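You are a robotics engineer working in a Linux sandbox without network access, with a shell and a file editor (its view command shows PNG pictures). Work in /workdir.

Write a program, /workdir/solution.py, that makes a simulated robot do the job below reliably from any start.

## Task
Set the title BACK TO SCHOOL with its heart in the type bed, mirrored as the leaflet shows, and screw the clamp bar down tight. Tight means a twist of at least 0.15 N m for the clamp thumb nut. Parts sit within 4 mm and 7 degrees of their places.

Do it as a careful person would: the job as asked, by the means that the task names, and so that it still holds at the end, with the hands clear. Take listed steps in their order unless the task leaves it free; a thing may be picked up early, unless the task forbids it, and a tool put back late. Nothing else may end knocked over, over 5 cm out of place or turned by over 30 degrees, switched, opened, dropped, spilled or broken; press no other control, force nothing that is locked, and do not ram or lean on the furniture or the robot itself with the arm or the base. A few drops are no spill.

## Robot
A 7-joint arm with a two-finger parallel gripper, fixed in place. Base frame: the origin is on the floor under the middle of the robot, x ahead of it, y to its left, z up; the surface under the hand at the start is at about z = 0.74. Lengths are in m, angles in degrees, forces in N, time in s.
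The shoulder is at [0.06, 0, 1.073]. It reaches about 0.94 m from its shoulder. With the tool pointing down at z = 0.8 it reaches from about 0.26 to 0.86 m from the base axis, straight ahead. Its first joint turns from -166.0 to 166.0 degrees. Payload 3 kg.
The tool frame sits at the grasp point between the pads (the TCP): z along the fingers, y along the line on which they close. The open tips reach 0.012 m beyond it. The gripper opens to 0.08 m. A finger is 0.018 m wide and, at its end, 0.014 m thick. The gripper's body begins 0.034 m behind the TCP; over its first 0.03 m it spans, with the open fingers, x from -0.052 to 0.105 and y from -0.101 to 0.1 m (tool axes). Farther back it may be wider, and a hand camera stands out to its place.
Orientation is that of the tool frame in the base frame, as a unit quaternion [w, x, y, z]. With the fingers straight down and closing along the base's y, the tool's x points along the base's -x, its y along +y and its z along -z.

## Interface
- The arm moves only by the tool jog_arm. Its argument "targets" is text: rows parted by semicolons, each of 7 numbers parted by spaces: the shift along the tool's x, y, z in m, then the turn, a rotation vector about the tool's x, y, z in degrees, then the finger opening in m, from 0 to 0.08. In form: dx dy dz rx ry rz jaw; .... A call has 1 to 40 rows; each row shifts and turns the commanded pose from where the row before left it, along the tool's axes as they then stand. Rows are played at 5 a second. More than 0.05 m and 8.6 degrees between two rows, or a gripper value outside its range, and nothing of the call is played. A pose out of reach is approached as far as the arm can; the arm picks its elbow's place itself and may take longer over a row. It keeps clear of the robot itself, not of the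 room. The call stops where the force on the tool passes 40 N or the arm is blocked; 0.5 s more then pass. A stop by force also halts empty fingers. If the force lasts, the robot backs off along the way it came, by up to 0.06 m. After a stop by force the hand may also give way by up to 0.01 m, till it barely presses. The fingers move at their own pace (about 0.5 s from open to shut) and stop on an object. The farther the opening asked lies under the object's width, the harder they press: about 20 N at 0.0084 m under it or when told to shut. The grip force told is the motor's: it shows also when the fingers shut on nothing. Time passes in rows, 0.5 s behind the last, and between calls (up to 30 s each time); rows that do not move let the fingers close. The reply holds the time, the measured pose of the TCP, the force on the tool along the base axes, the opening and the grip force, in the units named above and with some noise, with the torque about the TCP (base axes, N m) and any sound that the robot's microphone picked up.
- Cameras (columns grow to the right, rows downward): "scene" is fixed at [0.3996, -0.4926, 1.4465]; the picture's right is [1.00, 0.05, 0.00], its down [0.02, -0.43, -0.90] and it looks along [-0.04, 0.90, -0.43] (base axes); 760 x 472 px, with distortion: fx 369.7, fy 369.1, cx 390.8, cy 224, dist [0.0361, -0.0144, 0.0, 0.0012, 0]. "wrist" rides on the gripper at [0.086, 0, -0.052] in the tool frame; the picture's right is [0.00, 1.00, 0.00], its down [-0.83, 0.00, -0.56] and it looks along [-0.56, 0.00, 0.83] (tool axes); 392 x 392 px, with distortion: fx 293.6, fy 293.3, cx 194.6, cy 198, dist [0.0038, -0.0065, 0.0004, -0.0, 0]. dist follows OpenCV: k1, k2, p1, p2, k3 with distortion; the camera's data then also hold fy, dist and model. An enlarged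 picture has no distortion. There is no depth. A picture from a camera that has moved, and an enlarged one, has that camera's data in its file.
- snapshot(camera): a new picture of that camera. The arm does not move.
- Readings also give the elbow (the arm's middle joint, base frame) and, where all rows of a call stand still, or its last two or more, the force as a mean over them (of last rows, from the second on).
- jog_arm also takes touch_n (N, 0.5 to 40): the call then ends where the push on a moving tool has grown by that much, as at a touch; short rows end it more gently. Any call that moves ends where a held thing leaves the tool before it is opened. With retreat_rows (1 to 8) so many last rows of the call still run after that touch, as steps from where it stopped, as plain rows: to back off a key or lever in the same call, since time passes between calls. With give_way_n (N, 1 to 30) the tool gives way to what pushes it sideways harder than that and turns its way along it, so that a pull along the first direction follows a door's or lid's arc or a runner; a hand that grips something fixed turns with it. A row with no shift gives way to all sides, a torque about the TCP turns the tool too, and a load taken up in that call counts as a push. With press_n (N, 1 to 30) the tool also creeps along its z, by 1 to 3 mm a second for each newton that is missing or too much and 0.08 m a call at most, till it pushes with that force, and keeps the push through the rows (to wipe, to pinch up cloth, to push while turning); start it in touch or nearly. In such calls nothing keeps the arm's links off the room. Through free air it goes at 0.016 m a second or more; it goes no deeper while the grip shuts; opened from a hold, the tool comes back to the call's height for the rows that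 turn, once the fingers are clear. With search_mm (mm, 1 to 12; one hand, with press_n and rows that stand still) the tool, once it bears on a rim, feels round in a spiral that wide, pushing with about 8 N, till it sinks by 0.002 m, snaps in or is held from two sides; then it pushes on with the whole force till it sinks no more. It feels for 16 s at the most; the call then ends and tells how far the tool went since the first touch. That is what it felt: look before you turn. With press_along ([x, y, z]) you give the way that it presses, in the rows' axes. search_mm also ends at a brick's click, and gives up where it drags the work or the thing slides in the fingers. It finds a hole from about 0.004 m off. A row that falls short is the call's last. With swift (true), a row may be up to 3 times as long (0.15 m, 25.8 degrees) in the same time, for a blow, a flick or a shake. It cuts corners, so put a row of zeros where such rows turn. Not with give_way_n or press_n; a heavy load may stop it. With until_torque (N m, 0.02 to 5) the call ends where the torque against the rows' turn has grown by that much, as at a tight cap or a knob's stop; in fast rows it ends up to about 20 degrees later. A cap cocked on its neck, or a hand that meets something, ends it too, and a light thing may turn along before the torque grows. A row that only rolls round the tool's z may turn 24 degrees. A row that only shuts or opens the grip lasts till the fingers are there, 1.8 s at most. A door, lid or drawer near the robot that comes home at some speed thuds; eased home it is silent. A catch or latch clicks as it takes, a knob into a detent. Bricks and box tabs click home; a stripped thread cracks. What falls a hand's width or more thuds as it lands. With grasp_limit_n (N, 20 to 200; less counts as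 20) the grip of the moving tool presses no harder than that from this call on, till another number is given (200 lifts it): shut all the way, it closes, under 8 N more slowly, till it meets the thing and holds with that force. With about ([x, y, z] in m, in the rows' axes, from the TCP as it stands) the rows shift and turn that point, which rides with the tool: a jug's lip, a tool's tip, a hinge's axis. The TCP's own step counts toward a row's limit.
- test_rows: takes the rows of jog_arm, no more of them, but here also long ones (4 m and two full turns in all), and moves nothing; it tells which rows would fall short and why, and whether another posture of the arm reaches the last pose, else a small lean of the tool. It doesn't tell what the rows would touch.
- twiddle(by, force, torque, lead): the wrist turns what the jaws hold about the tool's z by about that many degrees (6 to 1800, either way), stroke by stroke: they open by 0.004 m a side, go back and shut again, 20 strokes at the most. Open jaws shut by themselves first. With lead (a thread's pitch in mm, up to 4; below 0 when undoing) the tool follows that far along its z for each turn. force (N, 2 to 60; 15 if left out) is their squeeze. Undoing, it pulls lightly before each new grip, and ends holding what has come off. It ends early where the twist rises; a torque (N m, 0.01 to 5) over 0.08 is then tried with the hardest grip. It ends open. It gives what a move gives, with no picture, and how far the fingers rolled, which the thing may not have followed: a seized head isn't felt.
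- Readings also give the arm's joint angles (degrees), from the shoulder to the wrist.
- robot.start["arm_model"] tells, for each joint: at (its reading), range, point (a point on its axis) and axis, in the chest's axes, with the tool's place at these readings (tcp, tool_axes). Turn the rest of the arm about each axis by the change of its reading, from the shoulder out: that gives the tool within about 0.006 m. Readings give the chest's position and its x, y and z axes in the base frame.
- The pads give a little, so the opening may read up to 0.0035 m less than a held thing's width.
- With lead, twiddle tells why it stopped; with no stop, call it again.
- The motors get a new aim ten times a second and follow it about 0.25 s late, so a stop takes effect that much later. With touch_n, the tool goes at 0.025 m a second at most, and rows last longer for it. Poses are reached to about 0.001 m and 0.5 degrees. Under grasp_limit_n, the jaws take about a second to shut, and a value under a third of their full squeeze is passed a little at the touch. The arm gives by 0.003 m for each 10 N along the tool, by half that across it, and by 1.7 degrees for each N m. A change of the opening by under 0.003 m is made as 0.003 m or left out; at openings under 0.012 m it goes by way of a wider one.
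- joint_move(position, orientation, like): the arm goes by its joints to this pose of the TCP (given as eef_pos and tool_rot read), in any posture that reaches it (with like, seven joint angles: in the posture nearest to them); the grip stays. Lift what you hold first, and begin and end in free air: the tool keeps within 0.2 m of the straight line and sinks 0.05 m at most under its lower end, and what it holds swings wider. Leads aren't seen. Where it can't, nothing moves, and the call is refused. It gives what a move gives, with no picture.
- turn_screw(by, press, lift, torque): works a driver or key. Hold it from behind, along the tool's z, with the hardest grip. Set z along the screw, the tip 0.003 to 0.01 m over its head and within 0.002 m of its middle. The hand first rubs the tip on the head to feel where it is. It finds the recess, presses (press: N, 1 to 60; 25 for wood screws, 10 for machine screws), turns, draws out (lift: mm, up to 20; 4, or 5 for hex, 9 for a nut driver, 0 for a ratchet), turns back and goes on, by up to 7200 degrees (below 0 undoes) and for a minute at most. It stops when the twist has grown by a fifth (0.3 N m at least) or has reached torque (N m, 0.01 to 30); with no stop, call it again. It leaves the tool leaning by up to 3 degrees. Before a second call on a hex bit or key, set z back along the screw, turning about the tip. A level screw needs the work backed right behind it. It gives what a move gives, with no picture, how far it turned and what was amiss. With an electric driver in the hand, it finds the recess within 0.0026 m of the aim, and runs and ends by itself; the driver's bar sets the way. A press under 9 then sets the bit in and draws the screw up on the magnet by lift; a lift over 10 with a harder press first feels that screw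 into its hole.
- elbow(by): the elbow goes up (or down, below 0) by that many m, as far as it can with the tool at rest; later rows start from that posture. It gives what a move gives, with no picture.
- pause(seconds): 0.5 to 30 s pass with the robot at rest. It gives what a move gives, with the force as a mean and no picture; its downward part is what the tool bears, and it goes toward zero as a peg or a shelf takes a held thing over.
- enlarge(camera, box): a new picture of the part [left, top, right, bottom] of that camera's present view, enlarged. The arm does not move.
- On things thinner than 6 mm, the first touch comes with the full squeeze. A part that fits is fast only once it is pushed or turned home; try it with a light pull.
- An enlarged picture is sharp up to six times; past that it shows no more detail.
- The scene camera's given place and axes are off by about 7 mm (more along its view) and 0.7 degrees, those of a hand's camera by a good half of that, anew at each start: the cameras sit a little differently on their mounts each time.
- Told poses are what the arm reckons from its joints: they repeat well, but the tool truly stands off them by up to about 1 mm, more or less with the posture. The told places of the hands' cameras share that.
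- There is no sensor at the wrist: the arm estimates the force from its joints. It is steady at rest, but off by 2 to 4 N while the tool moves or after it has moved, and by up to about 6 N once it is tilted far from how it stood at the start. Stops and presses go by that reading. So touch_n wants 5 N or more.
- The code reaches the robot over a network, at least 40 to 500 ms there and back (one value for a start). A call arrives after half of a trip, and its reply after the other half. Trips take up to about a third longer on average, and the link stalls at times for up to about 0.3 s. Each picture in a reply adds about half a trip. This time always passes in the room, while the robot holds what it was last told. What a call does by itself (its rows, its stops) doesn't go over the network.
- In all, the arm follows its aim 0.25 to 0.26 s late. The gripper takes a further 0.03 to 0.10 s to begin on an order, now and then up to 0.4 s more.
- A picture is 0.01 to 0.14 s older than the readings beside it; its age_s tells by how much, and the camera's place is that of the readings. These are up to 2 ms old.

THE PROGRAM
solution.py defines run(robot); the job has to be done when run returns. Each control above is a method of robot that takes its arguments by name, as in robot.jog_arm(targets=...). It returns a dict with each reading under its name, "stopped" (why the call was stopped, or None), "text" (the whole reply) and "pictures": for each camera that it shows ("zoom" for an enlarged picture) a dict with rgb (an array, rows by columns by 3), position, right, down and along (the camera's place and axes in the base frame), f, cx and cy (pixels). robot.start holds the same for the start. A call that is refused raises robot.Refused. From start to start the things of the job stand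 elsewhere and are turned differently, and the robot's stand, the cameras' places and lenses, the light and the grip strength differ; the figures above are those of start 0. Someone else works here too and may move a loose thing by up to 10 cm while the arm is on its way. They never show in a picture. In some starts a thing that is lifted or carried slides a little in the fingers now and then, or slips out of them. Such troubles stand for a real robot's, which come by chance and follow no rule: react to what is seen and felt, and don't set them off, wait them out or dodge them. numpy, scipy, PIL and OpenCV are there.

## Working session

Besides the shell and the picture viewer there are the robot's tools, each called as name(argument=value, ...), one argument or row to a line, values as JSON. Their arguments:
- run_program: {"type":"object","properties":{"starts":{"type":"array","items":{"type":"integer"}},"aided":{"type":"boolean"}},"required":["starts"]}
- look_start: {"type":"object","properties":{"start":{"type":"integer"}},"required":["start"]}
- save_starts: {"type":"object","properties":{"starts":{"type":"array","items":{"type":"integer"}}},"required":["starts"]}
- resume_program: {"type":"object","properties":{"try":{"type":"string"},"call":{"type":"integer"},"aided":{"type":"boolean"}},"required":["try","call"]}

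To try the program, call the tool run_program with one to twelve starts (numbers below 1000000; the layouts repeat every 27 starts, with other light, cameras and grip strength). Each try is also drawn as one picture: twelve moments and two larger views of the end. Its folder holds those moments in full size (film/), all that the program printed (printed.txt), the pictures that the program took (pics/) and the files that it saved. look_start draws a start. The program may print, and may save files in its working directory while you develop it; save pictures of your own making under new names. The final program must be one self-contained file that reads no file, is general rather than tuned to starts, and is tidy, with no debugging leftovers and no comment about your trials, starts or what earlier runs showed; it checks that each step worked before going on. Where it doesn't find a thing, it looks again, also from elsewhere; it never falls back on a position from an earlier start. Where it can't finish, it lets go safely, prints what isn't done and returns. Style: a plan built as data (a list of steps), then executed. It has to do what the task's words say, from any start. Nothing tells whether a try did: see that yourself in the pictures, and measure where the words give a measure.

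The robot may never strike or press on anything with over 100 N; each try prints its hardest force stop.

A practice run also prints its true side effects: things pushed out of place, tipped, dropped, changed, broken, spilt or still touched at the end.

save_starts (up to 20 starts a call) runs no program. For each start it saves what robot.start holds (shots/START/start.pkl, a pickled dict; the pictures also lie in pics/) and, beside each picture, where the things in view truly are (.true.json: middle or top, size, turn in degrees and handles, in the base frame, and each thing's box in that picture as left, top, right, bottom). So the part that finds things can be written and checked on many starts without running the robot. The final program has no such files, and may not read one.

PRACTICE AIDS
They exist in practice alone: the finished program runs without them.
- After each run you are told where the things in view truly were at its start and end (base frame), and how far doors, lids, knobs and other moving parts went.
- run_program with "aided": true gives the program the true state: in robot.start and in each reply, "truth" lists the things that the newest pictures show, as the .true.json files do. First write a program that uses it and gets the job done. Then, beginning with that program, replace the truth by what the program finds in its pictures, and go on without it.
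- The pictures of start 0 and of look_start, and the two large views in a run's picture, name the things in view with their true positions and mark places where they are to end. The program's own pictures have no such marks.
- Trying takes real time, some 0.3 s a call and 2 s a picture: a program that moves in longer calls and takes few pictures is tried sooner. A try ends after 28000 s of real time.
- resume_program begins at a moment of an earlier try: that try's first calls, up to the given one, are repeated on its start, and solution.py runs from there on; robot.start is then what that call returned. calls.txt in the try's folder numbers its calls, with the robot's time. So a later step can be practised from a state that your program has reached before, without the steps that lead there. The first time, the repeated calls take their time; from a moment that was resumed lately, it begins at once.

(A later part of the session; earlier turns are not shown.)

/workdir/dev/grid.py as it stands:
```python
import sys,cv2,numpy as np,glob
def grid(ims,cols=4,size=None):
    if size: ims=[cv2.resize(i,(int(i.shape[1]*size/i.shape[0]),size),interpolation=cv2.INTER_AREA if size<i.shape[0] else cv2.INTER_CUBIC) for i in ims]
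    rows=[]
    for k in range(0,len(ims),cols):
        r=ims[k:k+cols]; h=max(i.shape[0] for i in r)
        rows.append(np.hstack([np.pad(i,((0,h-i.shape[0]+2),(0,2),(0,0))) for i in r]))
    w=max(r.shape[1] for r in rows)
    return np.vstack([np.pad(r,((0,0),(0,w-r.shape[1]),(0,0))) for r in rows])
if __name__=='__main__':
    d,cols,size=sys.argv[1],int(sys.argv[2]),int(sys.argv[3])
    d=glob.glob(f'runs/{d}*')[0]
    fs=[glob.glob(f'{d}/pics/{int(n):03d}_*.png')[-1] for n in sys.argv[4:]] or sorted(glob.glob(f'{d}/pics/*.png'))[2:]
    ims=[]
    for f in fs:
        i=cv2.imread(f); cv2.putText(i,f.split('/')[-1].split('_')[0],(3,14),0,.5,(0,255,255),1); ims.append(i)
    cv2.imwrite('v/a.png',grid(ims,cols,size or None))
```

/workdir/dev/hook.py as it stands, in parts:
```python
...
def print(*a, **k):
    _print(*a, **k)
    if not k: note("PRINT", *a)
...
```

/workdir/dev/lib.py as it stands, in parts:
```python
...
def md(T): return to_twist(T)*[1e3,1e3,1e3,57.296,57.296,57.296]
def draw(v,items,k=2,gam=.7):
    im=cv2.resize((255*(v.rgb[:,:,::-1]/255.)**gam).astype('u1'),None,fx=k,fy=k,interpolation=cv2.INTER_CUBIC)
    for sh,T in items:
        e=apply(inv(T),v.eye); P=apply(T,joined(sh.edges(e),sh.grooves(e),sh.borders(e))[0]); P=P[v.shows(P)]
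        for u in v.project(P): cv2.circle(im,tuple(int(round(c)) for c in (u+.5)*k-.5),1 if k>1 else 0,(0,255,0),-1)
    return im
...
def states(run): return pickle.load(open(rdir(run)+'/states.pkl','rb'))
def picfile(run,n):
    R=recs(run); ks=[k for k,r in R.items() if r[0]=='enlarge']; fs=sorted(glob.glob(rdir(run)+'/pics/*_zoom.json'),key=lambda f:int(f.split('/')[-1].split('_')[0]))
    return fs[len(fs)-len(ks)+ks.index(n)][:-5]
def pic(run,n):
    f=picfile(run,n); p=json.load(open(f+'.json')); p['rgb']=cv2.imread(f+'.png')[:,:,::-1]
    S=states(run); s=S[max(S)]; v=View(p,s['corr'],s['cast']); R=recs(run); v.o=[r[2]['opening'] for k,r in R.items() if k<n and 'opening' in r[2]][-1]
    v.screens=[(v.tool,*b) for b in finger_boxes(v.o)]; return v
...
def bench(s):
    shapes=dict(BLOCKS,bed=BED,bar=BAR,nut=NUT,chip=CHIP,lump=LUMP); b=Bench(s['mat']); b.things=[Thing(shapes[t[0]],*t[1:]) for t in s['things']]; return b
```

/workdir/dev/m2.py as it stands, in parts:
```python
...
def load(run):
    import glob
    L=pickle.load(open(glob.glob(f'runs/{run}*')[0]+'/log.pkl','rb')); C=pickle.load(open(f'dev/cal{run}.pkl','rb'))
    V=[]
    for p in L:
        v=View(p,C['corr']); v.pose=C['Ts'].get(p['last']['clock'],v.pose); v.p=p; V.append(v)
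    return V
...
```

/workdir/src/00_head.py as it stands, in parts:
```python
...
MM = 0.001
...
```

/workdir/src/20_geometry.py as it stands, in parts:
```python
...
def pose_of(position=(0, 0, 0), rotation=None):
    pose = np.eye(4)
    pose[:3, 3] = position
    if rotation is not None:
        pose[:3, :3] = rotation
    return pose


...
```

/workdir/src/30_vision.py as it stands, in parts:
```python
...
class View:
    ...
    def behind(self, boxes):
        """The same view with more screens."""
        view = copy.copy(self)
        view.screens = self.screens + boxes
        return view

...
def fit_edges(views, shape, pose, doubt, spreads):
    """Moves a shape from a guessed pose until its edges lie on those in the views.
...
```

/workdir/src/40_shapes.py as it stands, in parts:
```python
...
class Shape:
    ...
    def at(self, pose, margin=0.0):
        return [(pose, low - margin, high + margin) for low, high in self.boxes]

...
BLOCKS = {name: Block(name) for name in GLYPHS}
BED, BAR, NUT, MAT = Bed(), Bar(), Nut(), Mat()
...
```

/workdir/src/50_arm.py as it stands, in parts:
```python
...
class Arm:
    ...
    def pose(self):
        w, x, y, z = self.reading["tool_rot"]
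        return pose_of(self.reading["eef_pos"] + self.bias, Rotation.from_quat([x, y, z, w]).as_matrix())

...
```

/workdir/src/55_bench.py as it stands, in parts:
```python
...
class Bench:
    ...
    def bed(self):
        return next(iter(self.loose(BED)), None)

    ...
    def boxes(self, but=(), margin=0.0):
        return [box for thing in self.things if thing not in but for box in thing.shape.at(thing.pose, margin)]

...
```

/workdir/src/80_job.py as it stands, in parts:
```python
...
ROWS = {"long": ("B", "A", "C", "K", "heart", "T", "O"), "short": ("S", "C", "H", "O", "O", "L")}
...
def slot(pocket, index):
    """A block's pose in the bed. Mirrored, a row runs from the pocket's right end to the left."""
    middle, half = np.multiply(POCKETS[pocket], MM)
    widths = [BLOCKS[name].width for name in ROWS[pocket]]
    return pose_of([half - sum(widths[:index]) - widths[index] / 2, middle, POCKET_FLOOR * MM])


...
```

```bash
cd /workdir && cat src/70_handling.py src/80_job.py src/90_plan.py
```

```text
# --------------------------------------------------------------------------------------
# Picking things up and bringing them to the bed
# --------------------------------------------------------------------------------------


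def backed_off(tool, distance):
    return tool @ pose_of(-distance * Z)


class Handler(Looker):
    """Takes hold of parts in a way that lets them go to their place."""

    def plan_grasp(self, thing, ready_grips):
        for grasp in itertools.islice(self.bench.grasps(thing, ready_grips, self.arm.pose), 12):
            route = self.way_to(backed_off(grasp.tool, 0.06), grasp.tool)
            if route:
                note("grasp", grasp.ready, md(inv(grasp.part) @ grasp.tool)[:3], grasp.tool[2, :3], grasp.opening, stretch(grasp.tool))  # DEV
                return grasp, route
        raise Setback(f"there is no room or reach to take the {thing.shape.name}")

    def fetch(self, shape, ready_grips):
        """Takes a part of this shape in one of these grips, standing it somewhere handier first if need be."""
        for _ in range(8):
            thing = self.find(shape)
            rough, route = self.plan_grasp(thing, ready_grips * thing.legible)
            self.go(*route, jaw=JAW_LOOKING)
            if not self.examine(thing) or (thing.legible and thing.shape is not shape):
                continue
            grasp, route = self.plan_grasp(thing, ready_grips * thing.legible)
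            if norm(to_twist(inv(rough.tool) @ grasp.tool)[3:]) > np.radians(12):
                self.go(*route)
            self.pick(thing, grasp)
            if grasp.ready:
                return
            self.set_down()
        raise Setback(f"the {shape.name} could not be brought into the hand")

    def reach_in(self, tool, opening):
        """Slides the open fingers down around something, stopping at a touch."""
        self.go(backed_off(tool, 0.03), jaw=opening)
        self.arm.move(tool, step=4 * MM, touch_n=8)
        if to_twist(inv(self.arm.pose) @ tool)[2] > 2 * MM:
            self.go(backed_off(tool, 0.06))
            raise Setback("the fingers met something on their way in")

    def open_and_leave(self, gap):
        """Opens the fingers by so much on each side and draws them back."""
        self.arm.set_jaw(self.arm.opening + 2 * gap)
        self.go(backed_off(self.arm.aim, 0.02), step=5 * MM, rest=0)
        self.go(backed_off(self.arm.aim, 0.035))

    def pick(self, thing, grasp):
        self.reach_in(grasp.tool, grasp.opening)
        self.arm.set_jaw(0)
        note("shut", self.arm.opening, grasp.pinch.width, self.arm.reading["grip_force"], md(inv(grasp.tool) @ self.arm.pose))  # DEV
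        if self.arm.opening < grasp.pinch.width - (4.5 if thing.legible else 10) * MM:
            self.arm.set_jaw(grasp.opening)
            self.go(backed_off(grasp.tool, 0.06))
            raise Setback(f"the fingers shut beside the {thing.shape.name}")
        part = inv(self.arm.pose) @ grasp.part
        centre, axis = apply(part, grasp.pinch.centre), part[:3, :3] @ grasp.pinch.axis
        if self.arm.opening < grasp.pinch.width + 0.5 * MM:
            part = pose_of(centre * [1, 0, 1], swing(axis, np.sign(axis[1]) * Y)) @ shifted(part, -centre)
        self.held, self.grip = thing, inv(part)
        self.go(shifted(backed_off(self.arm.aim, 0.01), 0.025 * Z), step=0.01)

    def release(self, gap):
        thing, self.held = self.held, None
        thing.pose = self.arm.pose @ inv(self.grip)
        self.open_and_leave(gap)
        return thing

    def set_down(self):
        """Stands the held thing on a free spot."""
        places = self.bench.resting_places(self.held, self.grip, self.arm.opening + 0.012, self.arm.pose)
        for tool in itertools.islice(places, 12):
            route = self.way_to(shifted(tool, 0.015 * Z), tool)
            if route:
                note("set down", md(tool)[:3], tool[2, :3])  # DEV
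                self.go(*route)
                self.arm.move(shifted(tool, -4 * MM * Z), step=1.5 * MM, touch_n=6)
                note("down", md(inv(tool) @ self.arm.pose), self.arm.reading["stopped"], self.arm.reading["ft_force"])  # DEV
                thing = self.release(6 * MM)
                if thing.pose[2, 2] > 0.7:
                    upright = swing(thing.pose[:3, 2], Z) @ thing.pose[:3, :3]
                    thing.pose = thing.shape.resting(upright, self.bench.floor(thing.middle))
                return
        raise Setback(f"there is no free spot for the {self.held.shape.name}")

    def recover(self):
        """Empties the hand after a setback and lifts it clear."""
        if self.bench is None:
            return
        if self.arm.pose[2, 3] < TABLE + 0.075:
            self.arm.move(backed_off(self.arm.aim, 0.035), step=6 * MM)
        if self.held and self.arm.opening < 6 * MM:
            self.bench.forget(self.held)
            self.held = None
            self.arm.set_jaw(JAW_LOOKING)
            self.look_around()
        elif self.held:
            self.set_down()

    def stand_clear(self):
        """Leaves the hand empty, open and well above the work."""
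        if self.held:
            self.arm.move(shifted(self.arm.aim, (TABLE - self.arm.aim[2, 3]) * Z), step=3 * MM, touch_n=7)
            self.release(4 * MM)
        self.go(shifted(self.arm.aim, max(0.0, TABLE + 0.18 - self.arm.aim[2, 3]) * Z))
        self.arm.set_jaw(JAW_OPEN)

    def ready_grips(self, place, offset, choices):
        """Of the grips (cost, yaw) at this offset, those in which the hand reaches a place in the bed."""
        grips = [(cost, pose_of(np.multiply(offset, MM), pointing_down(yaw))) for cost, yaw in choices]
        return [(cost, grip) for cost, grip in grips if abs(wrist_roll(self.bench.bed.pose @ place @ grip)) < 145]

    def handiest(self, place, grip):
        """A place in the bed or its half turn, whichever leaves the wrist more room."""
        return min(place, place @ HALF_TURN, key=lambda pose: abs(wrist_roll(self.bench.bed.pose @ pose @ grip)))

    def measure_bed(self):
        """Fits the bed anew from where the hand is; tells whether it still stood where it was thought to."""
        bench, bed = self.bench, self.bench.bed
        view = self.look().behind(bench.boxes([bed, self.held], 1.5 * MM))
        pose, support = fit_edges([view], BED, bed.pose, (3, 3, 2, 0.05, 0.05, 1), (1.5, 0.9, 0.5, 0.3, 0.2))
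        note("bed", md(inv(bed.pose) @ pose), support)  # DEV
        if support > 0.55:
            bench.move_bed(pose)
            return True
        self.study_bed()
        return False

    def study_bed(self):
        """Finds the bed again from higher up, and measures how it lies from its long side."""
        bench = self.bench
        if bench.bed is None:
            self.survey()
        if bench.bed is None:
            raise Setback("the type bed is nowhere to be seen")
        for distance in (0.38, 0.24):
            outward = bearing(bench.bed.middle) + 20
            self.face(bench.bed.middle, distance, outward + wrap(heading(bench.bed.pose[:3, 1]) - outward, 180), 25)
            view = self.glance()
            if distance > 0.3:
                self.find_steel(BED, [view])
        view = view.behind(bench.boxes([bench.bed, self.held], 1.5 * MM))
        ways = (np.eye(4), HALF_TURN)[:1 if any(thing.placed for thing in bench.things) else 2]
        seen = fit_steel([view], BED, bench.bed.pose, (2, 1.2, 0.7, 0.4, 0.3, 0.3), (-2, 0, 2), ways)
        note("study", seen, md(inv(bench.bed.pose) @ seen.pose))  # DEV
        if seen.match < 0.55:
            self.survey()
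            raise Setback("the type bed is not where it was")
        bench.move_bed(levelled(seen.pose, 1.2))

    def measure_grip(self):
        """Sees how the held part really sits between the fingers."""
        shape = self.held.shape
        part = self.arm.pose @ inv(self.grip)
        view = self.arm.look(None if shape is BAR else apply(part, shape.middle), 0.026)
        guesses = [view.tool @ pose_of([x, 0, z], turn(Y, pitch)) @ inv(self.grip)
                   for x, z, pitch in ((0, 0, 0), (0, 4 * MM, 0), (3 * MM, 0, 0), (-3 * MM, 0, 0), (0, 0, 8), (0, 0, -8))]
        pose, support = best_fit([view], shape, guesses, (4, 1, 4, 1, 6, 1), (1.5, 0.9, 0.5, 0.3, 0.2, 0.12))
        note("in hand", md(self.grip @ inv(view.tool) @ pose), support, self.arm.opening)  # DEV
        if support < 0.55:
            raise Setback(f"the {shape.name} has shifted in the fingers")
        self.grip = inv(pose) @ view.tool

    def tool_for(self, place, rise=0.0):
        """The tool pose that puts the held part so many mm over a place in the bed."""
        return self.bench.bed.pose @ shifted(place, rise * MM * Z) @ self.grip

    def held_in_bed(self, tool=None):
        return inv(self.bench.bed.pose) @ (self.arm.pose if tool is None else tool) @ inv(self.grip)

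    def bring(self, place, rise):
        """Carries the held part to over its place, and measures both from there."""
        for _ in range(3):
            self.travel(self.tool_for(place, rise))
            if self.measure_bed():
                return self.measure_grip()
        raise Setback("the bed cannot be made out from above it")

    def line_up(self, place, rise, points, tolerance):
        """Stops so many mm over a place, these points of the part (mm) being within a tolerance (x, y) of theirs."""
        def miss(tool):
            off = apply(inv(place) @ self.held_in_bed(tool), np.multiply(points, MM)) / MM - points
            return np.abs(off[:, :2] / tolerance).max()

        self.go(self.tool_for(place, rise), step=5 * MM, touch_n=8)
        if not self.arm.settle(self.tool_for(place, rise), miss):
            raise Setback("the arm does not come to rest in line")

    def lower(self, place, rise):
        """Lowers the held part to so many mm over its place, or to a touch; returns how high it then is."""
        self.arm.move(self.tool_for(place, rise), step=1.2 * MM, touch_n=6, free=False)
        note("lower", rise, md(inv(place) @ self.held_in_bed()), self.arm.reading["ft_force"])  # DEV
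        if self.arm.opening < 6 * MM:
            raise Setback(f"the {self.held.shape.name} has slipped out")
        return (inv(place) @ self.held_in_bed())[2, 3] / MM


# --------------------------------------------------------------------------------------
# The steps of the job
# --------------------------------------------------------------------------------------

ROWS = {"long": ("B", "A", "C", "K", "heart", "T", "O"), "short": ("S", "C", "H", "O", "O", "L")}
STUDS = {"right": 1, "left": -1}
TIGHT = 0.16  # N m
NUT_GRIP = pose_of((2.5 + FINGERTIP) * MM * Z, pointing_down(0))


def slot(pocket, index):
    """A block's pose in the bed. Mirrored, a row runs from the pocket's right end to the left."""
    middle, half = np.multiply(POCKETS[pocket], MM)
    widths = [BLOCKS[name].width for name in ROWS[pocket]]
    return pose_of([half - sum(widths[:index]) - widths[index] / 2, middle, POCKET_FLOOR * MM])


class Typesetter(Handler):
    def __init__(self, robot):
        super().__init__(robot)
        self.set = {}  # the parts that have been put in the bed, by their places

    def in_bed(self, thing):
        return inv(self.bench.bed.pose) @ thing.pose

    def set_block(self, pocket, index):
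        """Lowers a block into its pocket beside the row and slides it up; the last one goes mid-gap."""
        block, place = BLOCKS[ROWS[pocket][index]], slot(pocket, index)
        half, last = block.width / 2 / MM, index == len(ROWS[pocket]) - 1
        lag = min(0, (inv(slot(pocket, index - 1)) @ self.in_bed(self.set[pocket, index - 1]))[0, 3]) if index else 0
        entry = shifted(place, ((lag - ROW_SLACK * MM) / 2 if last else lag - 2.5 * MM) * X)
        self.fetch(block, self.ready_grips(place, (half - 10.8, 0, 20), ((0, 0), (0.6, 180))))
        self.bring(entry, 30)
        for aside in ((0, 0), (0, 0), (0, 0.45), (0, -0.45), (0.9, 0), (-0.9, 0), (0, 0.9), (0, -0.9)):
            if self.bench.room(self.tool_for(place, 0.5), 2 * BODY_HALF * MM + 3 * MM, [self.held]) < -MM:
                raise Setback(f"held like this, the {block.name} leaves the fingers no room in the bed")
            target = shifted(entry, np.r_[aside, 0] * MM)
            self.line_up(target, 7.5, [(-half, 0, 0), (half, 0, 0)], (0.5 if last else 1.2, 0.22))
            if self.lower(target, 0.7) < 2:
                break
            self.go(shifted(self.arm.aim, 6 * MM * Z), step=3 * MM)
            self.measure_grip()
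        else:
            raise Setback(f"the {block.name} does not go into its pocket")
        if not last:
            self.arm.move(self.tool_for(shifted(place, [0.5 * MM, aside[1] * MM, 0]), 0.7), step=MM, free=False)
            note("slide", md(inv(place) @ self.held_in_bed()), self.arm.reading["ft_force"])  # DEV
        self.set[pocket, index] = self.release(2.2 * MM)
        if not self.block_in_place(pocket, index, self.look(self.set[pocket, index].middle, 0.03)):
            raise Setback(f"the {block.name} does not stand in its place")

    def block_in_place(self, pocket, index, view):
        bench, thing = self.bench, self.set[pocket, index]
        view = view.behind(bench.boxes([thing, bench.bed]) + BED.at(bench.bed.pose, -MM))
        pose, support = fit_edges([view], thing.shape, thing.pose, (4, 4, 3, 4, 4, 4), (1.5, 0.9, 0.5, 0.3, 0.2))
        off = to_twist(inv(bench.bed.pose @ slot(pocket, index)) @ pose)
        note("placed", thing.shape.name, md(from_twist(off)), support)  # DEV
        thing.pose = pose
        thing.placed = bool(support > 0.6 and (np.abs(off[:3] / MM + [1, 0, 0]) < (3.5, 2.5, 3)).all()
                            and np.degrees(norm(off[3:])) < 6)
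        return thing.placed

    def read_rows(self):
        """Looks at the whole title from above; returns the slots whose block is not in its place."""
        self.study_bed()
        wrong = []
        for pocket, names in ROWS.items():
            for group in (range(3), range(3, len(names))):
                view = self.look([self.set[pocket, index].middle for index in group], 0.022)
                wrong += [(pocket, index) for index in group if not self.block_in_place(pocket, index, view)]
        return wrong

    def proofread(self):
        for pocket, index in self.read_rows():
            self.set_block(pocket, index)

    def lay_bar(self):
        """Brings the bar down between the rows on to the tips of the studs, and lets it slide home."""
        self.fetch(BAR, [(0, pose_of(np.multiply((22, 0, BAR_TOP - 7 + FINGERTIP), MM), pointing_down(180)))])
        place = self.handiest(pose_of(BED_TOP * MM * Z), self.grip)
        self.bring(place @ pose_of([8 * MM, 24 * MM, 0]), 30)
        self.go(self.tool_for(place, 30))
        self.line_up(place, 21, [(-STUD_X, 0, 0), (STUD_X, 0, 0)], (0.35, 0.35))
        self.lower(place, POCKET_FLOOR + GLYPH_TOP + 0.5 + FINGERTIP - self.grip[2, 3] / MM - BED_TOP)
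        bar = self.set["bar"] = self.release(3 * MM)
        for _ in range(4):
            offsets = self.bar_offsets()
            if bar.placed:
                return
            if np.abs(offsets[:, :2]).max() > 5:
                break
            self.ease_bar_end(1 if offsets[1, 2] > offsets[0, 2] else -1)
        raise Setback("the bar does not sit on its studs")

    def bar_offsets(self):
        """Looks at the bar; returns how far (mm) each of its holes is from its seat on a stud."""
        bench, bar = self.bench, self.set["bar"]
        view = self.look().behind(bench.boxes([bench.bed, bar]))
        seats = np.array([(-STUD_X, 0, BED_TOP), (STUD_X, 0, BED_TOP)]) * MM
        ends = [seats + np.outer(rises, MM * Z) for rises in itertools.product((0, STUD_TOP - BED_TOP), repeat=2)]
        guesses = [bench.bed.pose @ pose_of((a + b) / 2, swing(X, b - a)) for a, b in ends]
        bar.pose, support = best_fit([view], BAR, guesses, (4, 3, 4, 1, 2, 2), (2, 1.2, 0.7, 0.4, 0.3))
        offsets = (apply(self.in_bed(bar), seats * X) - seats) / MM
        note("bar", offsets.ravel(), support)  # DEV
        bar.placed = bool(support > 0.55 and np.abs(offsets).max() < 3.5)
        return offsets if support > 0.55 else np.full((2, 3), np.inf)

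    def ease_bar_end(self, side):
        """Takes the bar by an end that rests on top of its stud, and feels for the hole."""
        bar, grip = self.set["bar"], pose_of(np.multiply((side * 79, 0, 4 + FINGERTIP), MM))
        tool = min((bar.pose @ grip @ pose_of(rotation=pointing_down(yaw)) for yaw in (0, 180)),
                   key=lambda pose: abs(wrist_roll(pose)))
        self.travel(backed_off(tool, 0.04))
        self.reach_in(tool, 2 * BAR_HALF[1] * MM + 0.01)
        self.arm.set_jaw(0)
        self.arm.move(rest=3, press_n=8, search_mm=3)
        note("search", self.arm.reading["text"][-300:])  # DEV
        self.open_and_leave(3 * MM)

    def nut_seat(self, side):
        return self.handiest(pose_of(np.multiply((side * STUD_X, 0, BED_TOP + TAB_TOP), MM)), NUT_GRIP)

    def start_nut(self, side):
        """Sets a nut on a stud, turns it back to find the thread and starts it under a light push."""
        seat = self.nut_seat(side)
        self.fetch(NUT, [(0, NUT_GRIP)])
        self.bring(seat, 35)
        for aside in ((0, 0), (1.2, 0), (-1.2, 0), (0, 1.2), (0, -1.2)):
            target = shifted(seat, np.r_[aside, 0] * MM)
            self.line_up(target, 13, [(0, 0, 0)], (0.4, 0.4))
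            if self.lower(target, THREAD_LENGTH - 1) < THREAD_LENGTH + 1.8:
                break
        else:
            raise Setback("the nut does not go on its stud")
        self.go(self.arm.aim @ pose_of(rotation=turn(Z, -STROKE / 2)), free=False)
        self.arm.move(self.arm.aim @ pose_of(rotation=turn(Z, STROKE)), press_n=5)
        self.set["nut", side] = self.release(3 * MM)
        if self.nut_height(side) is None:
            raise Setback("the nut has not stayed on its stud")

    def nut_height(self, side):
        """How many mm a nut stands over the bar, or None if it is not on its stud."""
        nut, seat = self.set["nut", side], self.bench.bed.pose @ self.nut_seat(side)
        view = self.look(apply(seat, NUT.middle), 0.025)
        seen = max((fit_nut(view, seat @ pose_of(rise * MM * Z)) for rise in (0, 3, 6)), key=lambda fit: fit.match)
        off, eye = apply(inv(seat), [seen.pose[:3, 3], view.eye]) / MM
        ray = unit(eye - off)
        off -= ray * (off[:2] @ ray[:2]) / (ray[:2] @ ray[:2] + 0.1)  # depth is the least sure part of a fit
        note("nut", md(inv(seat) @ seen.pose), off, seen.match)  # DEV
        nut.pose = seen.pose
        nut.placed = bool(seen.match > FAIR_MATCH and norm(off[:2]) < 3.5
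                          and angle_between(seen.pose[:3, 2], seat[:3, 2]) < 7)
        return off[2] if nut.placed else None

    def tighten_nut(self, side):
        """Runs a nut down in strokes that clear the bar, until it holds the twist; then leans on it once more."""
        if not self.set["nut", side].placed:
            self.start_nut(side)
        bed, grip, opening = self.bench.bed, self.nut_seat(side) @ NUT_GRIP, (2 * NUT_RADIUS + 6) * MM
        self.travel(backed_off(bed.pose @ grip, 0.055))
        for visit in range(20):
            height = self.nut_height(side) if self.measure_bed() else None
            if height is None:
                raise Setback("the nut is not under the hand")
            if not visit:
                self.reach_in(bed.pose @ grip, opening + 4 * MM)
            tight = height < 1.0 and self.arm.twist(TIGHT)
            count = 2 if tight else int(np.clip(height / THREAD_PITCH * 360 / STROKE + 2, 4, 12))
            if self.arm.strokes(bed.pose @ grip, count, opening):
                self.open_and_leave(3 * MM)
                raise Setback("the fingers met something while turning the nut")
            self.go(bed.pose @ grip @ pose_of(rotation=turn(Z, -15)), free=False)
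            if tight:
                return self.open_and_leave(2 * MM)
        self.open_and_leave(2 * MM)
        raise Setback("the nut does not come tight")

    def inspect(self):
        wrong = [ROWS[pocket][index] for pocket, index in self.read_rows()]
        self.bar_offsets()
        wrong += ["bar"] * (not self.set["bar"].placed)
        wrong += ["nut" for height in map(self.nut_height, STUDS.values()) if height is None or height > 3]
        if wrong:
            raise Setback("out of place: " + ", ".join(wrong))
@dataclass
class Step:
    title: str
    action: object
    arguments: tuple = ()


PLAN = [
    Step("calibrate the hand camera", Typesetter.calibrate),
    Step("find the cutting mat", Typesetter.locate_mat),
    Step("find the parts", Typesetter.survey),
    Step("measure the type bed", Typesetter.study_bed),
    *(Step(f"set {name} in the {pocket} pocket", Typesetter.set_block, (pocket, index))
      for pocket, names in ROWS.items() for index, name in enumerate(names)),
    Step("proofread the title", Typesetter.proofread),
    Step("lay the clamp bar on", Typesetter.lay_bar),
    *(Step(f"{verb} the {name} nut", action, (side,)) for name, side in STUDS.items()
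      for verb, action in (("start", Typesetter.start_nut), ("tighten", Typesetter.tighten_nut))),
    Step("inspect the work", Typesetter.inspect),
]
RECOVER = Step("empty the hand", Typesetter.recover)
STAND_CLEAR = Step("take the hand away", Typesetter.stand_clear)
TRIES = 6


def attempt(job, step):
    try:
        step.action(job, *step.arguments)
        return True
    except (Setback, job.robot.Refused) as trouble:
        print(f"{step.title}: {trouble}")
        return False


def achieve(job, step):
    for _ in range(TRIES):
        if attempt(job, step):
            return True
        attempt(job, RECOVER)
    return False


def run(robot):
    robot = dev_robot(robot)  # DEV
    job = Typesetter(robot)
    for number, step in enumerate(PLAN):
        if dev_step(job, number, step): continue  # DEV
        if not achieve(job, step):
            print("Not done:", "; ".join(left.title for left in PLAN[number:]))
            break
    else:
        print("The title is set and clamped.")
    dev_step(job, len(PLAN), None)  # DEV
    attempt(job, STAND_CLEAR)
```

```bash
cd /workdir && cat build.py dev/hook.py dev/lib.py dev/ed.py dev/g.py dev/t9.py
```

```text
"""build.py [final] | [skip=a-b] [resume=RUN:STEP] [extra=file]"""
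import sys,glob,pickle
o=dict(a.split('=') for a in sys.argv[1:] if '=' in a)
s=''.join(open(f).read() for f in sorted(glob.glob('src/*.py')))
if 'final' in sys.argv: s=''.join(l for l in s.splitlines(True) if not l.rstrip().endswith('# DEV'))
else:
    s+=open('dev/hook.py').read()
    s+='SKIP = %r\n'%[k for r in o.get('skip','').split(',') if r for k in range(int(r.split('-')[0]),int(r.split('-')[-1])+1)]
    r=None
    if 'resume' in o:
        run,k=o['resume'].split(':'); d=glob.glob(f'runs/{run}*')[0]; st=pickle.load(open(d+'/states.pkl','rb'))[int(k)]; r=(int(k),pickle.dumps(st)); print(d,'call',st['call'])
    s+='RESUME = %r\n'%(r,)
    if 'extra' in o: s+=open(o['extra']).read()
compile(s,'solution.py','exec'); open('solution.py','w').write(s); print(len(s.splitlines()),'lines')


# ---- development hooks
import pickle, time, os
np.set_printoptions(precision=2, suppress=True, linewidth=200)
_D = {"n": 0, "log": open("notes.txt", "w"), "rec": open("rec.pkl", "wb"), "t0": time.time(), "clock": 0}
def md(T): return to_twist(T) * [1e3, 1e3, 1e3, 57.296, 57.296, 57.296]
def _f(a):
    if isinstance(a, Thing): return "%s@%s yaw %.1f tilt %.1f m %.2f%s" % (a.shape.name, (a.middle * 1000).round(1), heading(a.pose[:3, 0]), angle_between(a.pose[:3, 2], Z), a.match, "" if a.legible else " unread")
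    if isinstance(a, (float, np.floating)): return "%.4g" % a
    return str(a)
def note(*a): print("#%d" % _D["n"], *map(_f, a), file=_D["log"], flush=True)
_print = print
def print(*a, **k):
    _print(*a, **k)
    if not k: note("PRINT", *a)
class _R:
    def __init__(s, r): s._r = r; s.start = r.start; s.Refused = r.Refused
    def __getattr__(s, k):
        def call(**kw):
            _D["n"] += 1
            r = getattr(s._r, k)(**kw)
            _D["clock"] = r.get("clock", _D["clock"])
            pickle.dump((_D["n"], k, kw, {a: b for a, b in r.items() if a not in ("pictures",)}), _D["rec"]); _D["rec"].flush()
            if r.get("stopped") and k != "test_rows": note("stopped:", str(r["stopped"])[:150])
            if "would fall short" in r: note("short:", str(r["would fall short"])[:110])
            return r
        return call
def dev_robot(r): return _R(r)
def _pack(job):
    names = {id(s): k for k, s in dict(BLOCKS, bed=BED, bar=BAR, nut=NUT, chip=CHIP, lump=LUMP).items()}
    b = job.bench
    return dict(corr=job.arm.correction, cast=job.arm.cast, bias=job.arm.bias, aim=job.arm.aim, mat=b and b.mat, things=b and [(names[id(t.shape)], t.pose, t.match, t.legible, t.placed) for t in b.things],
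                set={k: b.things.index(t) for k, t in job.set.items() if t in b.things}, call=_D["n"])
def _unpack(job, s):
    shapes = dict(BLOCKS, bed=BED, bar=BAR, nut=NUT, chip=CHIP, lump=LUMP)
    job.arm.correction, job.arm.cast, job.arm.bias, job.arm.aim = s["corr"], s["cast"], s["bias"], s["aim"]
    job.bench = Bench(s["mat"]); job.bench.things = [Thing(shapes[t[0]], *t[1:]) for t in s["things"]]
    job.set = {k: job.bench.things[i] for k, i in s["set"].items()}; _D["n"] = s["call"] + 1
_S = {}
def dev_step(job, number, step):
    if RESUME:
        if number < RESUME[0]: return True
        if number == RESUME[0]: _unpack(job, pickle.loads(RESUME[1]))
    if number in SKIP: return True
    _S[number] = _pack(job); pickle.dump(_S, open("states.pkl", "wb"))
    note("=====", number, step and step.title, "robot %ds real %ds" % (_D["clock"], time.time() - _D["t0"]))
import sys,glob,pickle,json,time
sys.path.insert(0,'dev')
from grid import grid
for _f in sorted(glob.glob('src/*.py')): exec(compile(open(_f).read(),_f,'exec'))
np.set_printoptions(precision=2,suppress=True,linewidth=170)
def md(T): return to_twist(T)*[1e3,1e3,1e3,57.296,57.296,57.296]
def draw(v,items,k=2,gam=.7):
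    im=cv2.resize((255*(v.rgb[:,:,::-1]/255.)**gam).astype('u1'),None,fx=k,fy=k,interpolation=cv2.INTER_CUBIC)
    for sh,T in items:
        e=apply(inv(T),v.eye); P=apply(T,joined(sh.edges(e),sh.grooves(e),sh.borders(e))[0]); P=P[v.shows(P)]
        for u in v.project(P): cv2.circle(im,tuple(int(round(c)) for c in (u+.5)*k-.5),1 if k>1 else 0,(0,255,0),-1)
    return im
def loadlog(run): return pickle.load(open(glob.glob(f'runs/{run}*')[0]+'/log.pkl','rb'))
def note(*a): pass
def rdir(run): return glob.glob(f'runs/{run}*')[0]
def recs(run):
    f=open(rdir(run)+'/rec.pkl','rb'); R={}
    while True:
        try: n,k,kw,r=pickle.load(f); R[n]=(k,kw,r)
        except EOFError: return R
def states(run): return pickle.load(open(rdir(run)+'/states.pkl','rb'))
def picfile(run,n):
    R=recs(run); ks=[k for k,r in R.items() if r[0]=='enlarge']; fs=sorted(glob.glob(rdir(run)+'/pics/*_zoom.json'),key=lambda f:int(f.split('/')[-1].split('_')[0]))
    return fs[len(fs)-len(ks)+ks.index(n)][:-5]
def pic(run,n):
    f=picfile(run,n); p=json.load(open(f+'.json')); p['rgb']=cv2.imread(f+'.png')[:,:,::-1]
    S=states(run); s=S[max(S)]; v=View(p,s['corr'],s['cast']); R=recs(run); v.o=[r[2]['opening'] for k,r in R.items() if k<n and 'opening' in r[2]][-1]
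    v.screens=[(v.tool,*b) for b in finger_boxes(v.o)]; return v
def rect(v,T,half,res=.05e-3):
    a=np.arange(-half[0],half[0]+1e-9,res);b=np.arange(half[1],-half[1]-1e-9,-res)
    A,B=np.meshgrid(a,b); return sample(v.smooth,v.project(apply(T,np.dstack([A,B,0*A]))))[:,:,::-1].astype('u1').copy()
def bench(s):
    shapes=dict(BLOCKS,bed=BED,bar=BAR,nut=NUT,chip=CHIP,lump=LUMP); b=Bench(s['mat']); b.things=[Thing(shapes[t[0]],*t[1:]) for t in s['things']]; return b
def sub(f,a,b):
    import glob
    f=glob.glob(f'src/{f}*')[0] if '/' not in f else f
    s=open(f).read(); assert s.count(a)==1,(f,a,s.count(a)); open(f,'w').write(s.replace(a,b))
def cut(f,a,b,new):
    """replace from the start of a up to (not including) b; b=None: to the end"""
    import glob
    f=glob.glob(f'src/{f}*')[0] if '/' not in f else f
    s=open(f).read(); assert s.count(a)==1,(f,a,s.count(a)); i=s.index(a); j=s.index(b,i+1) if b else len(s); open(f,'w').write(s[:i]+new+s[j:])
"""g.py RUN cols size calls... -> v/a.png"""
exec(open('dev/lib.py').read())
run=sys.argv[1]; ims=[]
for n in map(int,sys.argv[4:]):
    im=cv2.resize((255*(cv2.imread(picfile(run,n)+'.png')/255.)**.75).astype('u1'),(int(sys.argv[3]),)*2,interpolation=cv2.INTER_CUBIC); cv2.putText(im,str(n),(4,16),0,.55,(0,255,255),1); ims.append(im)
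cv2.imwrite('v/a.png',grid(ims,int(sys.argv[2])))
exec(open('dev/lib.py').read())
S=states('014'); ims=[]
def bench(s):
    shapes=dict(BLOCKS,bed=BED,bar=BAR,nut=NUT,chip=CHIP,lump=LUMP); b=Bench(s['mat']); b.things=[Thing(shapes[t[0]],*t[1:]) for t in s['things']]; return b
for n,k,p,i in ((197,9,'long',5),(241,9,'long',5),(451,16,'short',5)):
    b=bench(S[k]); v=pic('014',n).behind(b.boxes([b.bed])+BED.at(b.bed.pose,-MM)); place=b.bed.pose@slot(p,i); B=BLOCKS[ROWS[p][i]]
    print(json.load(open(picfile('014',n)+'.json')).get('age_s'))
    for sp in ((1.5,.9,.5,.3,.2),(1.5,.9,.5,.3,.2,.2,.2,.2),(.9,.5,.3,.2)):
        t=fit_block(v,B,place,sp); print(n,md(inv(place)@t.pose),t.match)
        if len(sp)==5: ims.append(draw(v,[(B,t.pose)],2)[100:700,100:700])
    t=polish(v,t);print(n,md(inv(place)@t.pose),t.match)
cv2.imwrite('v/a.png',grid(ims,3))
```

```bash
cd /workdir && for r in 17 24 0; do echo == $r; grep -E "placed|PRINT|=====" runs/021_start$r*/notes.txt | cut -c1-110; done | head -150
```

```text
== 17
#1 ===== 0 calibrate the hand camera robot 0s real 0s
#4 ===== 1 find the cutting mat robot 1s real 5s
#11 ===== 2 find the parts robot 11s real 11s
#45 ===== 3 measure the type bed robot 50s real 87s
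#51 ===== 4 set B in the long pocket robot 81s real 105s
#73 placed B [-0.64 -0.12 -0.27  0.25 -1.02 -0.67] 0.8548
#73 ===== 5 set A in the long pocket robot 111s real 128s
#128 placed A [ 0.07  0.14 -0.5   0.16 -0.86 -0.  ] 0.837
#128 ===== 6 set C in the long pocket robot 217s real 220s
#149 placed C [ 0.88  0.03  0.03 -0.19  0.54  0.01] 0.8849
#149 ===== 7 set K in the long pocket robot 245s real 240s
#169 placed K [ 0.73 -0.41 -0.07  0.1   0.44 -0.46] 0.8774
#169 ===== 8 set heart in the long pocket robot 270s real 262s
#191 placed heart [ 0.24 -0.11 -0.8   0.29 -0.75  0.2 ] 0.869
#191 ===== 9 set T in the long pocket robot 302s real 286s
#216 placed T [ 0.8  -0.21 -0.71  0.14 -1.31  0.46] 0.8209
#216 ===== 10 set O in the long pocket robot 339s real 316s
#237 placed O [-6.92  0.79  4.97  0.37  3.82 -0.63] 0.7222
#237 PRINT set O in the long pocket: the O does not stand in its place
#257 placed O [-0.59  0.16  0.02  0.24 -1.58 -0.26] 0.8543
#257 ===== 11 set S in the short pocket robot 390s real 358s
#297 placed S [-8.03  0.89  5.32  1.93  7.38  1.21] 0.6649
#297 PRINT set S in the short pocket: the S does not stand in its place
#317 placed S [ 0.08  0.   -0.39 -0.04 -1.81  0.19] 0.8477
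#317 ===== 12 set C in the short pocket robot 471s real 429s
#338 placed C [-0.03  0.34 -0.31 -0.13 -0.8  -0.97] 0.8115
#338 ===== 13 set H in the short pocket robot 507s real 458s
#364 placed H [ 0.02 -0.08 -0.67 -0.07 -0.89  0.22] 0.8446
#364 ===== 14 set O in the short pocket robot 549s real 494s
#388 placed O [ 0.24 -0.1  -0.41  0.02 -1.24  0.41] 0.8262
#388 ===== 15 set O in the short pocket robot 581s real 523s
#399 PRINT set O in the short pocket: the arm was stopped (stopped in row 3: the held thing left the tool; the
#424 placed O [ 0.35  0.36 -0.51 -0.02 -1.91  0.27] 0.8473
#424 ===== 16 set L in the short pocket robot 626s real 562s
#453 placed L [-4.75  0.2   0.53  0.38  4.39 -0.62] 0.7735
#453 PRINT set L in the short pocket: the L does not stand in its place
#473 placed L [-4.    0.09  0.15  0.33  4.04 -2.55] 0.7498
#473 ===== 17 proofread the title robot 691s real 619s
#480 placed B [ 0.62  1.08 -0.46  1.23 -0.73 -0.18] 0.835
#480 placed A [ 0.14  0.14  0.26 -0.    0.13 -0.04] 0.8603
#480 placed C [ 0.42 -0.63  1.37 -0.42 -0.7  -1.1 ] 0.8661
#481 placed K [-0.16  1.24 -0.56  1.35  1.15  0.47] 0.825
#481 placed heart [ 0.62 -0.12  0.75  0.06 -1.02 -0.27] 0.8576
#481 placed T [-0.14  1.06 -0.08  1.6   1.12  0.25] 0.8594
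#481 placed O [-1.13  0.81  0.3   1.44  0.65  0.23] 0.8519
#482 placed S [-0.02  0.52  0.3   0.89  0.08 -0.06] 0.8568
#482 placed C [0.03 0.46 0.04 0.82 0.28 0.01] 0.8425
#482 placed H [ 0.38  0.6  -0.24  0.82 -0.57 -0.27] 0.8368
#483 placed O [ 0.02 -1.3   2.59 -0.38  0.23  0.01] 0.8231
#483 placed O [0.1  0.21 0.78 1.05 0.33 0.1 ] 0.859
#483 placed L [-1.01  0.11  0.88  1.09 -0.16 -2.25] 0.8353
#483 ===== 18 lay the clamp bar on robot 698s real 628s
#523 ===== 19 start the right nut robot 780s real 734s
#523 PRINT start the right nut: there is no room or reach to take the nut
#523 PRINT start the right nut: there is no room or reach to take the nut
#523 PRINT start the right nut: there is no room or reach to take the nut
#523 PRINT start the right nut: there is no room or reach to take the nut
#523 PRINT start the right nut: there is no room or reach to take the nut
#523 PRINT start the right nut: there is no room or reach to take the nut
#523 PRINT Not done: start the right nut; tighten the right nut; start the left nut; tighten the left nut; ins
#523 ===== 24 None robot 780s real 744s
== 24
#1 ===== 0 calibrate the hand camera robot 0s real 0s
#4 ===== 1 find the cutting mat robot 1s real 5s
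#11 ===== 2 find the parts robot 13s real 12s
#46 ===== 3 measure the type bed robot 52s real 94s
#52 ===== 4 set B in the long pocket robot 90s real 111s
#88 placed B [-0.    0.46  0.12 -0.04 -1.17  0.16] 0.8664
#88 ===== 5 set A in the long pocket robot 153s real 153s
#126 placed A [ 0.59  0.39  0.27 -0.17 -1.18  0.23] 0.8754
#126 ===== 6 set C in the long pocket robot 210s real 194s
#149 placed C [ 0.12  0.26 -0.11 -0.15 -1.11 -0.25] 0.8662
#149 ===== 7 set K in the long pocket robot 244s real 219s
#187 placed K [ 0.52  0.49 -0.23 -0.16 -1.01 -0.09] 0.8653
#187 ===== 8 set heart in the long pocket robot 305s real 267s
#238 placed heart [-0.84  0.21  0.25 -0.21 -1.64 -0.05] 0.8676
#238 ===== 9 set T in the long pocket robot 409s real 367s
#259 placed T [ 0.13  0.29  0.09 -0.01 -0.99  0.23] 0.8447
#259 ===== 10 set O in the long pocket robot 441s real 396s
#283 placed O [-5.38  0.29  2.93 -0.93  4.29 -0.17] 0.7754
#283 PRINT set O in the long pocket: the O does not stand in its place
#303 placed O [-4.52  0.02  1.5   0.29  1.78  0.94] 0.8318
#303 PRINT set O in the long pocket: the O does not stand in its place
#322 placed O [-4.87  0.47  1.82  0.24  3.    0.04] 0.8003
#322 PRINT set O in the long pocket: the O does not stand in its place
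#341 placed O [-6.01 -0.14  3.46 -0.99  4.57 -0.38] 0.6985
#341 PRINT set O in the long pocket: the O does not stand in its place
#364 placed O [-4.94  0.3   2.56  1.15  2.9   0.33] 0.8256
#364 PRINT set O in the long pocket: the O does not stand in its place
#383 placed O [-5.41  0.05  2.66  1.02  3.89  0.21] 0.7829
#383 PRINT set O in the long pocket: the O does not stand in its place
#383 PRINT Not done: set O in the long pocket; set S in the short pocket; set C in the short pocket; set H in 
#383 ===== 24 None robot 600s real 541s
== 0
#1 ===== 0 calibrate the hand camera robot 0s real 0s
#4 ===== 1 find the cutting mat robot 1s real 5s
#11 ===== 2 find the parts robot 13s real 13s
#46 ===== 3 measure the type bed robot 56s real 87s
#52 ===== 4 set B in the long pocket robot 85s real 102s
#87 placed B [ 1.32 -0.07  0.5   0.04 -0.66 -0.26] 0.8355
#87 ===== 5 set A in the long pocket robot 145s real 148s
#107 placed A [ 0.31 -0.06  0.15 -0.04 -1.47 -0.05] 0.874
#107 ===== 6 set C in the long pocket robot 177s real 171s
#143 placed C [ 0.45 -0.48  0.32 -0.04 -1.95 -0.11] 0.8734
#143 ===== 7 set K in the long pocket robot 233s real 212s
#165 placed K [-0.46 -0.02 -0.12 -0.08 -1.23 -1.09] 0.8642
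#165 ===== 8 set heart in the long pocket robot 266s real 238s
#185 placed heart [ 0.05 -0.    0.15 -0.14 -1.95  0.15] 0.8817
#185 ===== 9 set T in the long pocket robot 293s real 260s
#221 placed T [ 0.54 -0.3   0.27 -0.12  0.73  0.07] 0.775
#221 ===== 10 set O in the long pocket robot 350s real 303s
#242 placed O [-8.22  0.23  5.18  0.26  4.1   0.64] 0.7067
#242 PRINT set O in the long pocket: the O does not stand in its place
#263 placed O [-7.43  0.29  4.46  1.09  3.84  2.22] 0.7315
#263 PRINT set O in the long pocket: the O does not stand in its place
#283 placed O [-5.45  0.11  1.97 -0.19  2.9   0.38] 0.7861
#283 PRINT set O in the long pocket: the O does not stand in its place
#305 placed O [-1.77 -0.05  0.33 -0.2  -2.09  0.07] 0.8555
#305 ===== 11 set S in the short pocket robot 463s real 400s
#325 placed S [-0.06 -0.17 -0.43  0.   -1.62  0.76] 0.8808
#325 ===== 12 set C in the short pocket robot 497s real 430s
#347 placed C [ 0.33 -0.19 -0.58  0.01 -1.51 -0.65] 0.8795
#347 ===== 13 set H in the short pocket robot 529s real 457s
#384 placed H [ 0.15  0.28 -0.48 -0.24 -1.01 -0.2 ] 0.8828
#384 ===== 14 set O in the short pocket robot 588s real 509s
#406 placed O [-0.12 -0.35 -0.32 -0.13 -1.9  -0.26] 0.8838
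#406 ===== 15 set O in the short pocket robot 623s real 538s
#428 placed O [ 0.28  0.18 -0.36 -0.13 -1.9  -0.36] 0.8798
#428 ===== 16 set L in the short pocket robot 658s real 567s
#447 placed L [-4.04  0.23  0.17 -0.12  2.55 -1.43] 0.8411
#447 ===== 17 proofread the title robot 687s real 591s
#454 placed B [-1.11  1.31  2.7   1.15  1.18  0.06] 0.8395
#454 placed A [ 0.09  1.04  1.18 -0.   -0.61  0.18] 0.8373
#454 placed C [ 0.45  0.54  0.85 -0.93 -1.05  0.53] 0.8486
#455 placed K [ 0.35  0.53  0.61 -0.79 -0.68  0.03] 0.8412
#455 placed heart [-0.43  0.35  0.17 -0.8   1.54 -0.41] 0.8607
#455 placed T [-0.77 -0.25 -1.13 -1.01  1.14 -0.08] 0.8147
#455 placed O [-1.92  0.27  0.01 -1.04  0.67  0.13] 0.8334
#456 placed S [ 0.39 -1.3  -0.63 -1.3  -0.75  0.11] 0.834
#456 placed C [ 0.67 -1.01 -0.6  -1.12 -1.49  0.72] 0.8529
#456 placed H [ 0.16 -0.73 -0.78 -1.41 -0.52 -0.04] 0.8539
#457 placed O [ 0.33 -0.4   0.12 -1.59 -1.04  0.91] 0.8396
#457 placed O [-0.5  -0.45 -0.49 -1.62  0.57  0.28] 0.8335
#457 placed L [-1.94  0.8   0.69 -0.35  0.21 -1.13] 0.831
#457 ===== 18 lay the clamp bar on robot 696s real 601s
#457 PRINT lay the clamp bar on: there is no room or reach to take the bar
#457 PRINT lay the clamp bar on: there is no room or reach to take the bar
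#457 PRINT lay the clamp bar on: there is no room or reach to take the bar
#457 PRINT lay the clamp bar on: there is no room or reach to take the bar
```

```bash
cd /workdir && cat > dev/t10.py <<'E'
exec(open('dev/lib.py').read())
ims=[]
for run,n,k,p,i in (('021_start17',237,10,'long',6),('021_start17',297,11,'short',0),('021_start17',453,16,'short',5),('021_start24',303,10,'long',6),('021_start0',242,10,'long',6),('021_start0',305,10,'long',6)):
    S=states(run); b=bench(S[k]); v=pic(run,n).behind(b.boxes([b.bed])+BED.at(b.bed.pose,-MM)); place=b.bed.pose@slot(p,i); B=BLOCKS[ROWS[p][i]]
    print(run,n,json.load(open(picfile(run,n)+'.json')).get('age_s'))
    best=None
    for dx in (0,-1.5,-3,-4.5):
        T,s=fit_edges([v],B,place@pose_of([dx*MM,0,0]),(4,4,3,4,4,4),(1.5,.9,.5,.3,.2)); print('  ',dx,md(inv(place)@T),round(s,3))
        if best is None or s>best[1]: best=T,s
    ims.append(cv2.resize(draw(v,[(B,best[0])],2),(600,600)))
cv2.imwrite('v/a.png',grid(ims,3))
E
python3 dev/t10.py
```

```text
021_start17 237 0.027
   0 [-6.68  0.66  4.61  0.44  3.87 -0.56] 0.719
   -1.5 [-6.73  0.66  4.69  0.37  3.88 -0.69] 0.723
   -3 [-6.76  0.65  4.71  0.34  3.9  -0.68] 0.721
   -4.5 [-6.77  0.65  4.72  0.36  3.91 -0.68] 0.72
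021_start17 297 0.041
   0 [-6.    0.95  4.18  2.02  4.94  1.53] 0.643
   -1.5 [-8.58  0.91  6.61  1.26  7.14  1.2 ] 0.679
   -3 [-0.26  0.15  0.03 -0.14 -1.77  0.33] 0.807
   -4.5 [-0.31  0.16  0.07 -0.12 -1.73  0.34] 0.81
021_start17 453 0.052
   0 [-4.71  0.39  0.52  0.37  4.43 -0.6 ] 0.773
   -1.5 [-4.72  0.38  0.54  0.36  4.42 -0.61] 0.773
   -3 [-4.72  0.39  0.55  0.37  4.41 -0.61] 0.774
   -4.5 [-4.73  0.4   0.56  0.41  4.41 -0.59] 0.774
021_start24 303 0.027
   0 [-4.32  0.45  1.48  0.28  1.77  0.92] 0.831
   -1.5 [-4.29  0.45  1.48  0.31  1.7   0.83] 0.832
   -3 [-4.33  0.48  1.56  0.38  1.69  0.82] 0.832
   -4.5 [-4.36  0.48  1.57  0.37  1.72  0.88] 0.833
021_start0 242 0.049
   0 [-6.94  0.82  5.43  0.48  4.04  1.06] 0.71
   -1.5 [-6.8   0.75  5.29  0.16  3.92  0.48] 0.71
   -3 [-0.02  0.3   0.15 -0.08 -1.94  0.11] 0.87
   -4.5 [-0.02  0.3   0.15 -0.08 -1.94  0.11] 0.87
021_start0 305 0.032
   0 [-0.38  0.65  0.22 -0.12 -2.25  0.2 ] 0.855
   -1.5 [-0.38  0.65  0.22 -0.13 -2.24  0.2 ] 0.852
   -3 [-0.43  0.66  0.24 -0.12 -2.18  0.26] 0.856
   -4.5 [-0.41  0.65  0.24 -0.13 -2.23  0.23] 0.852
```

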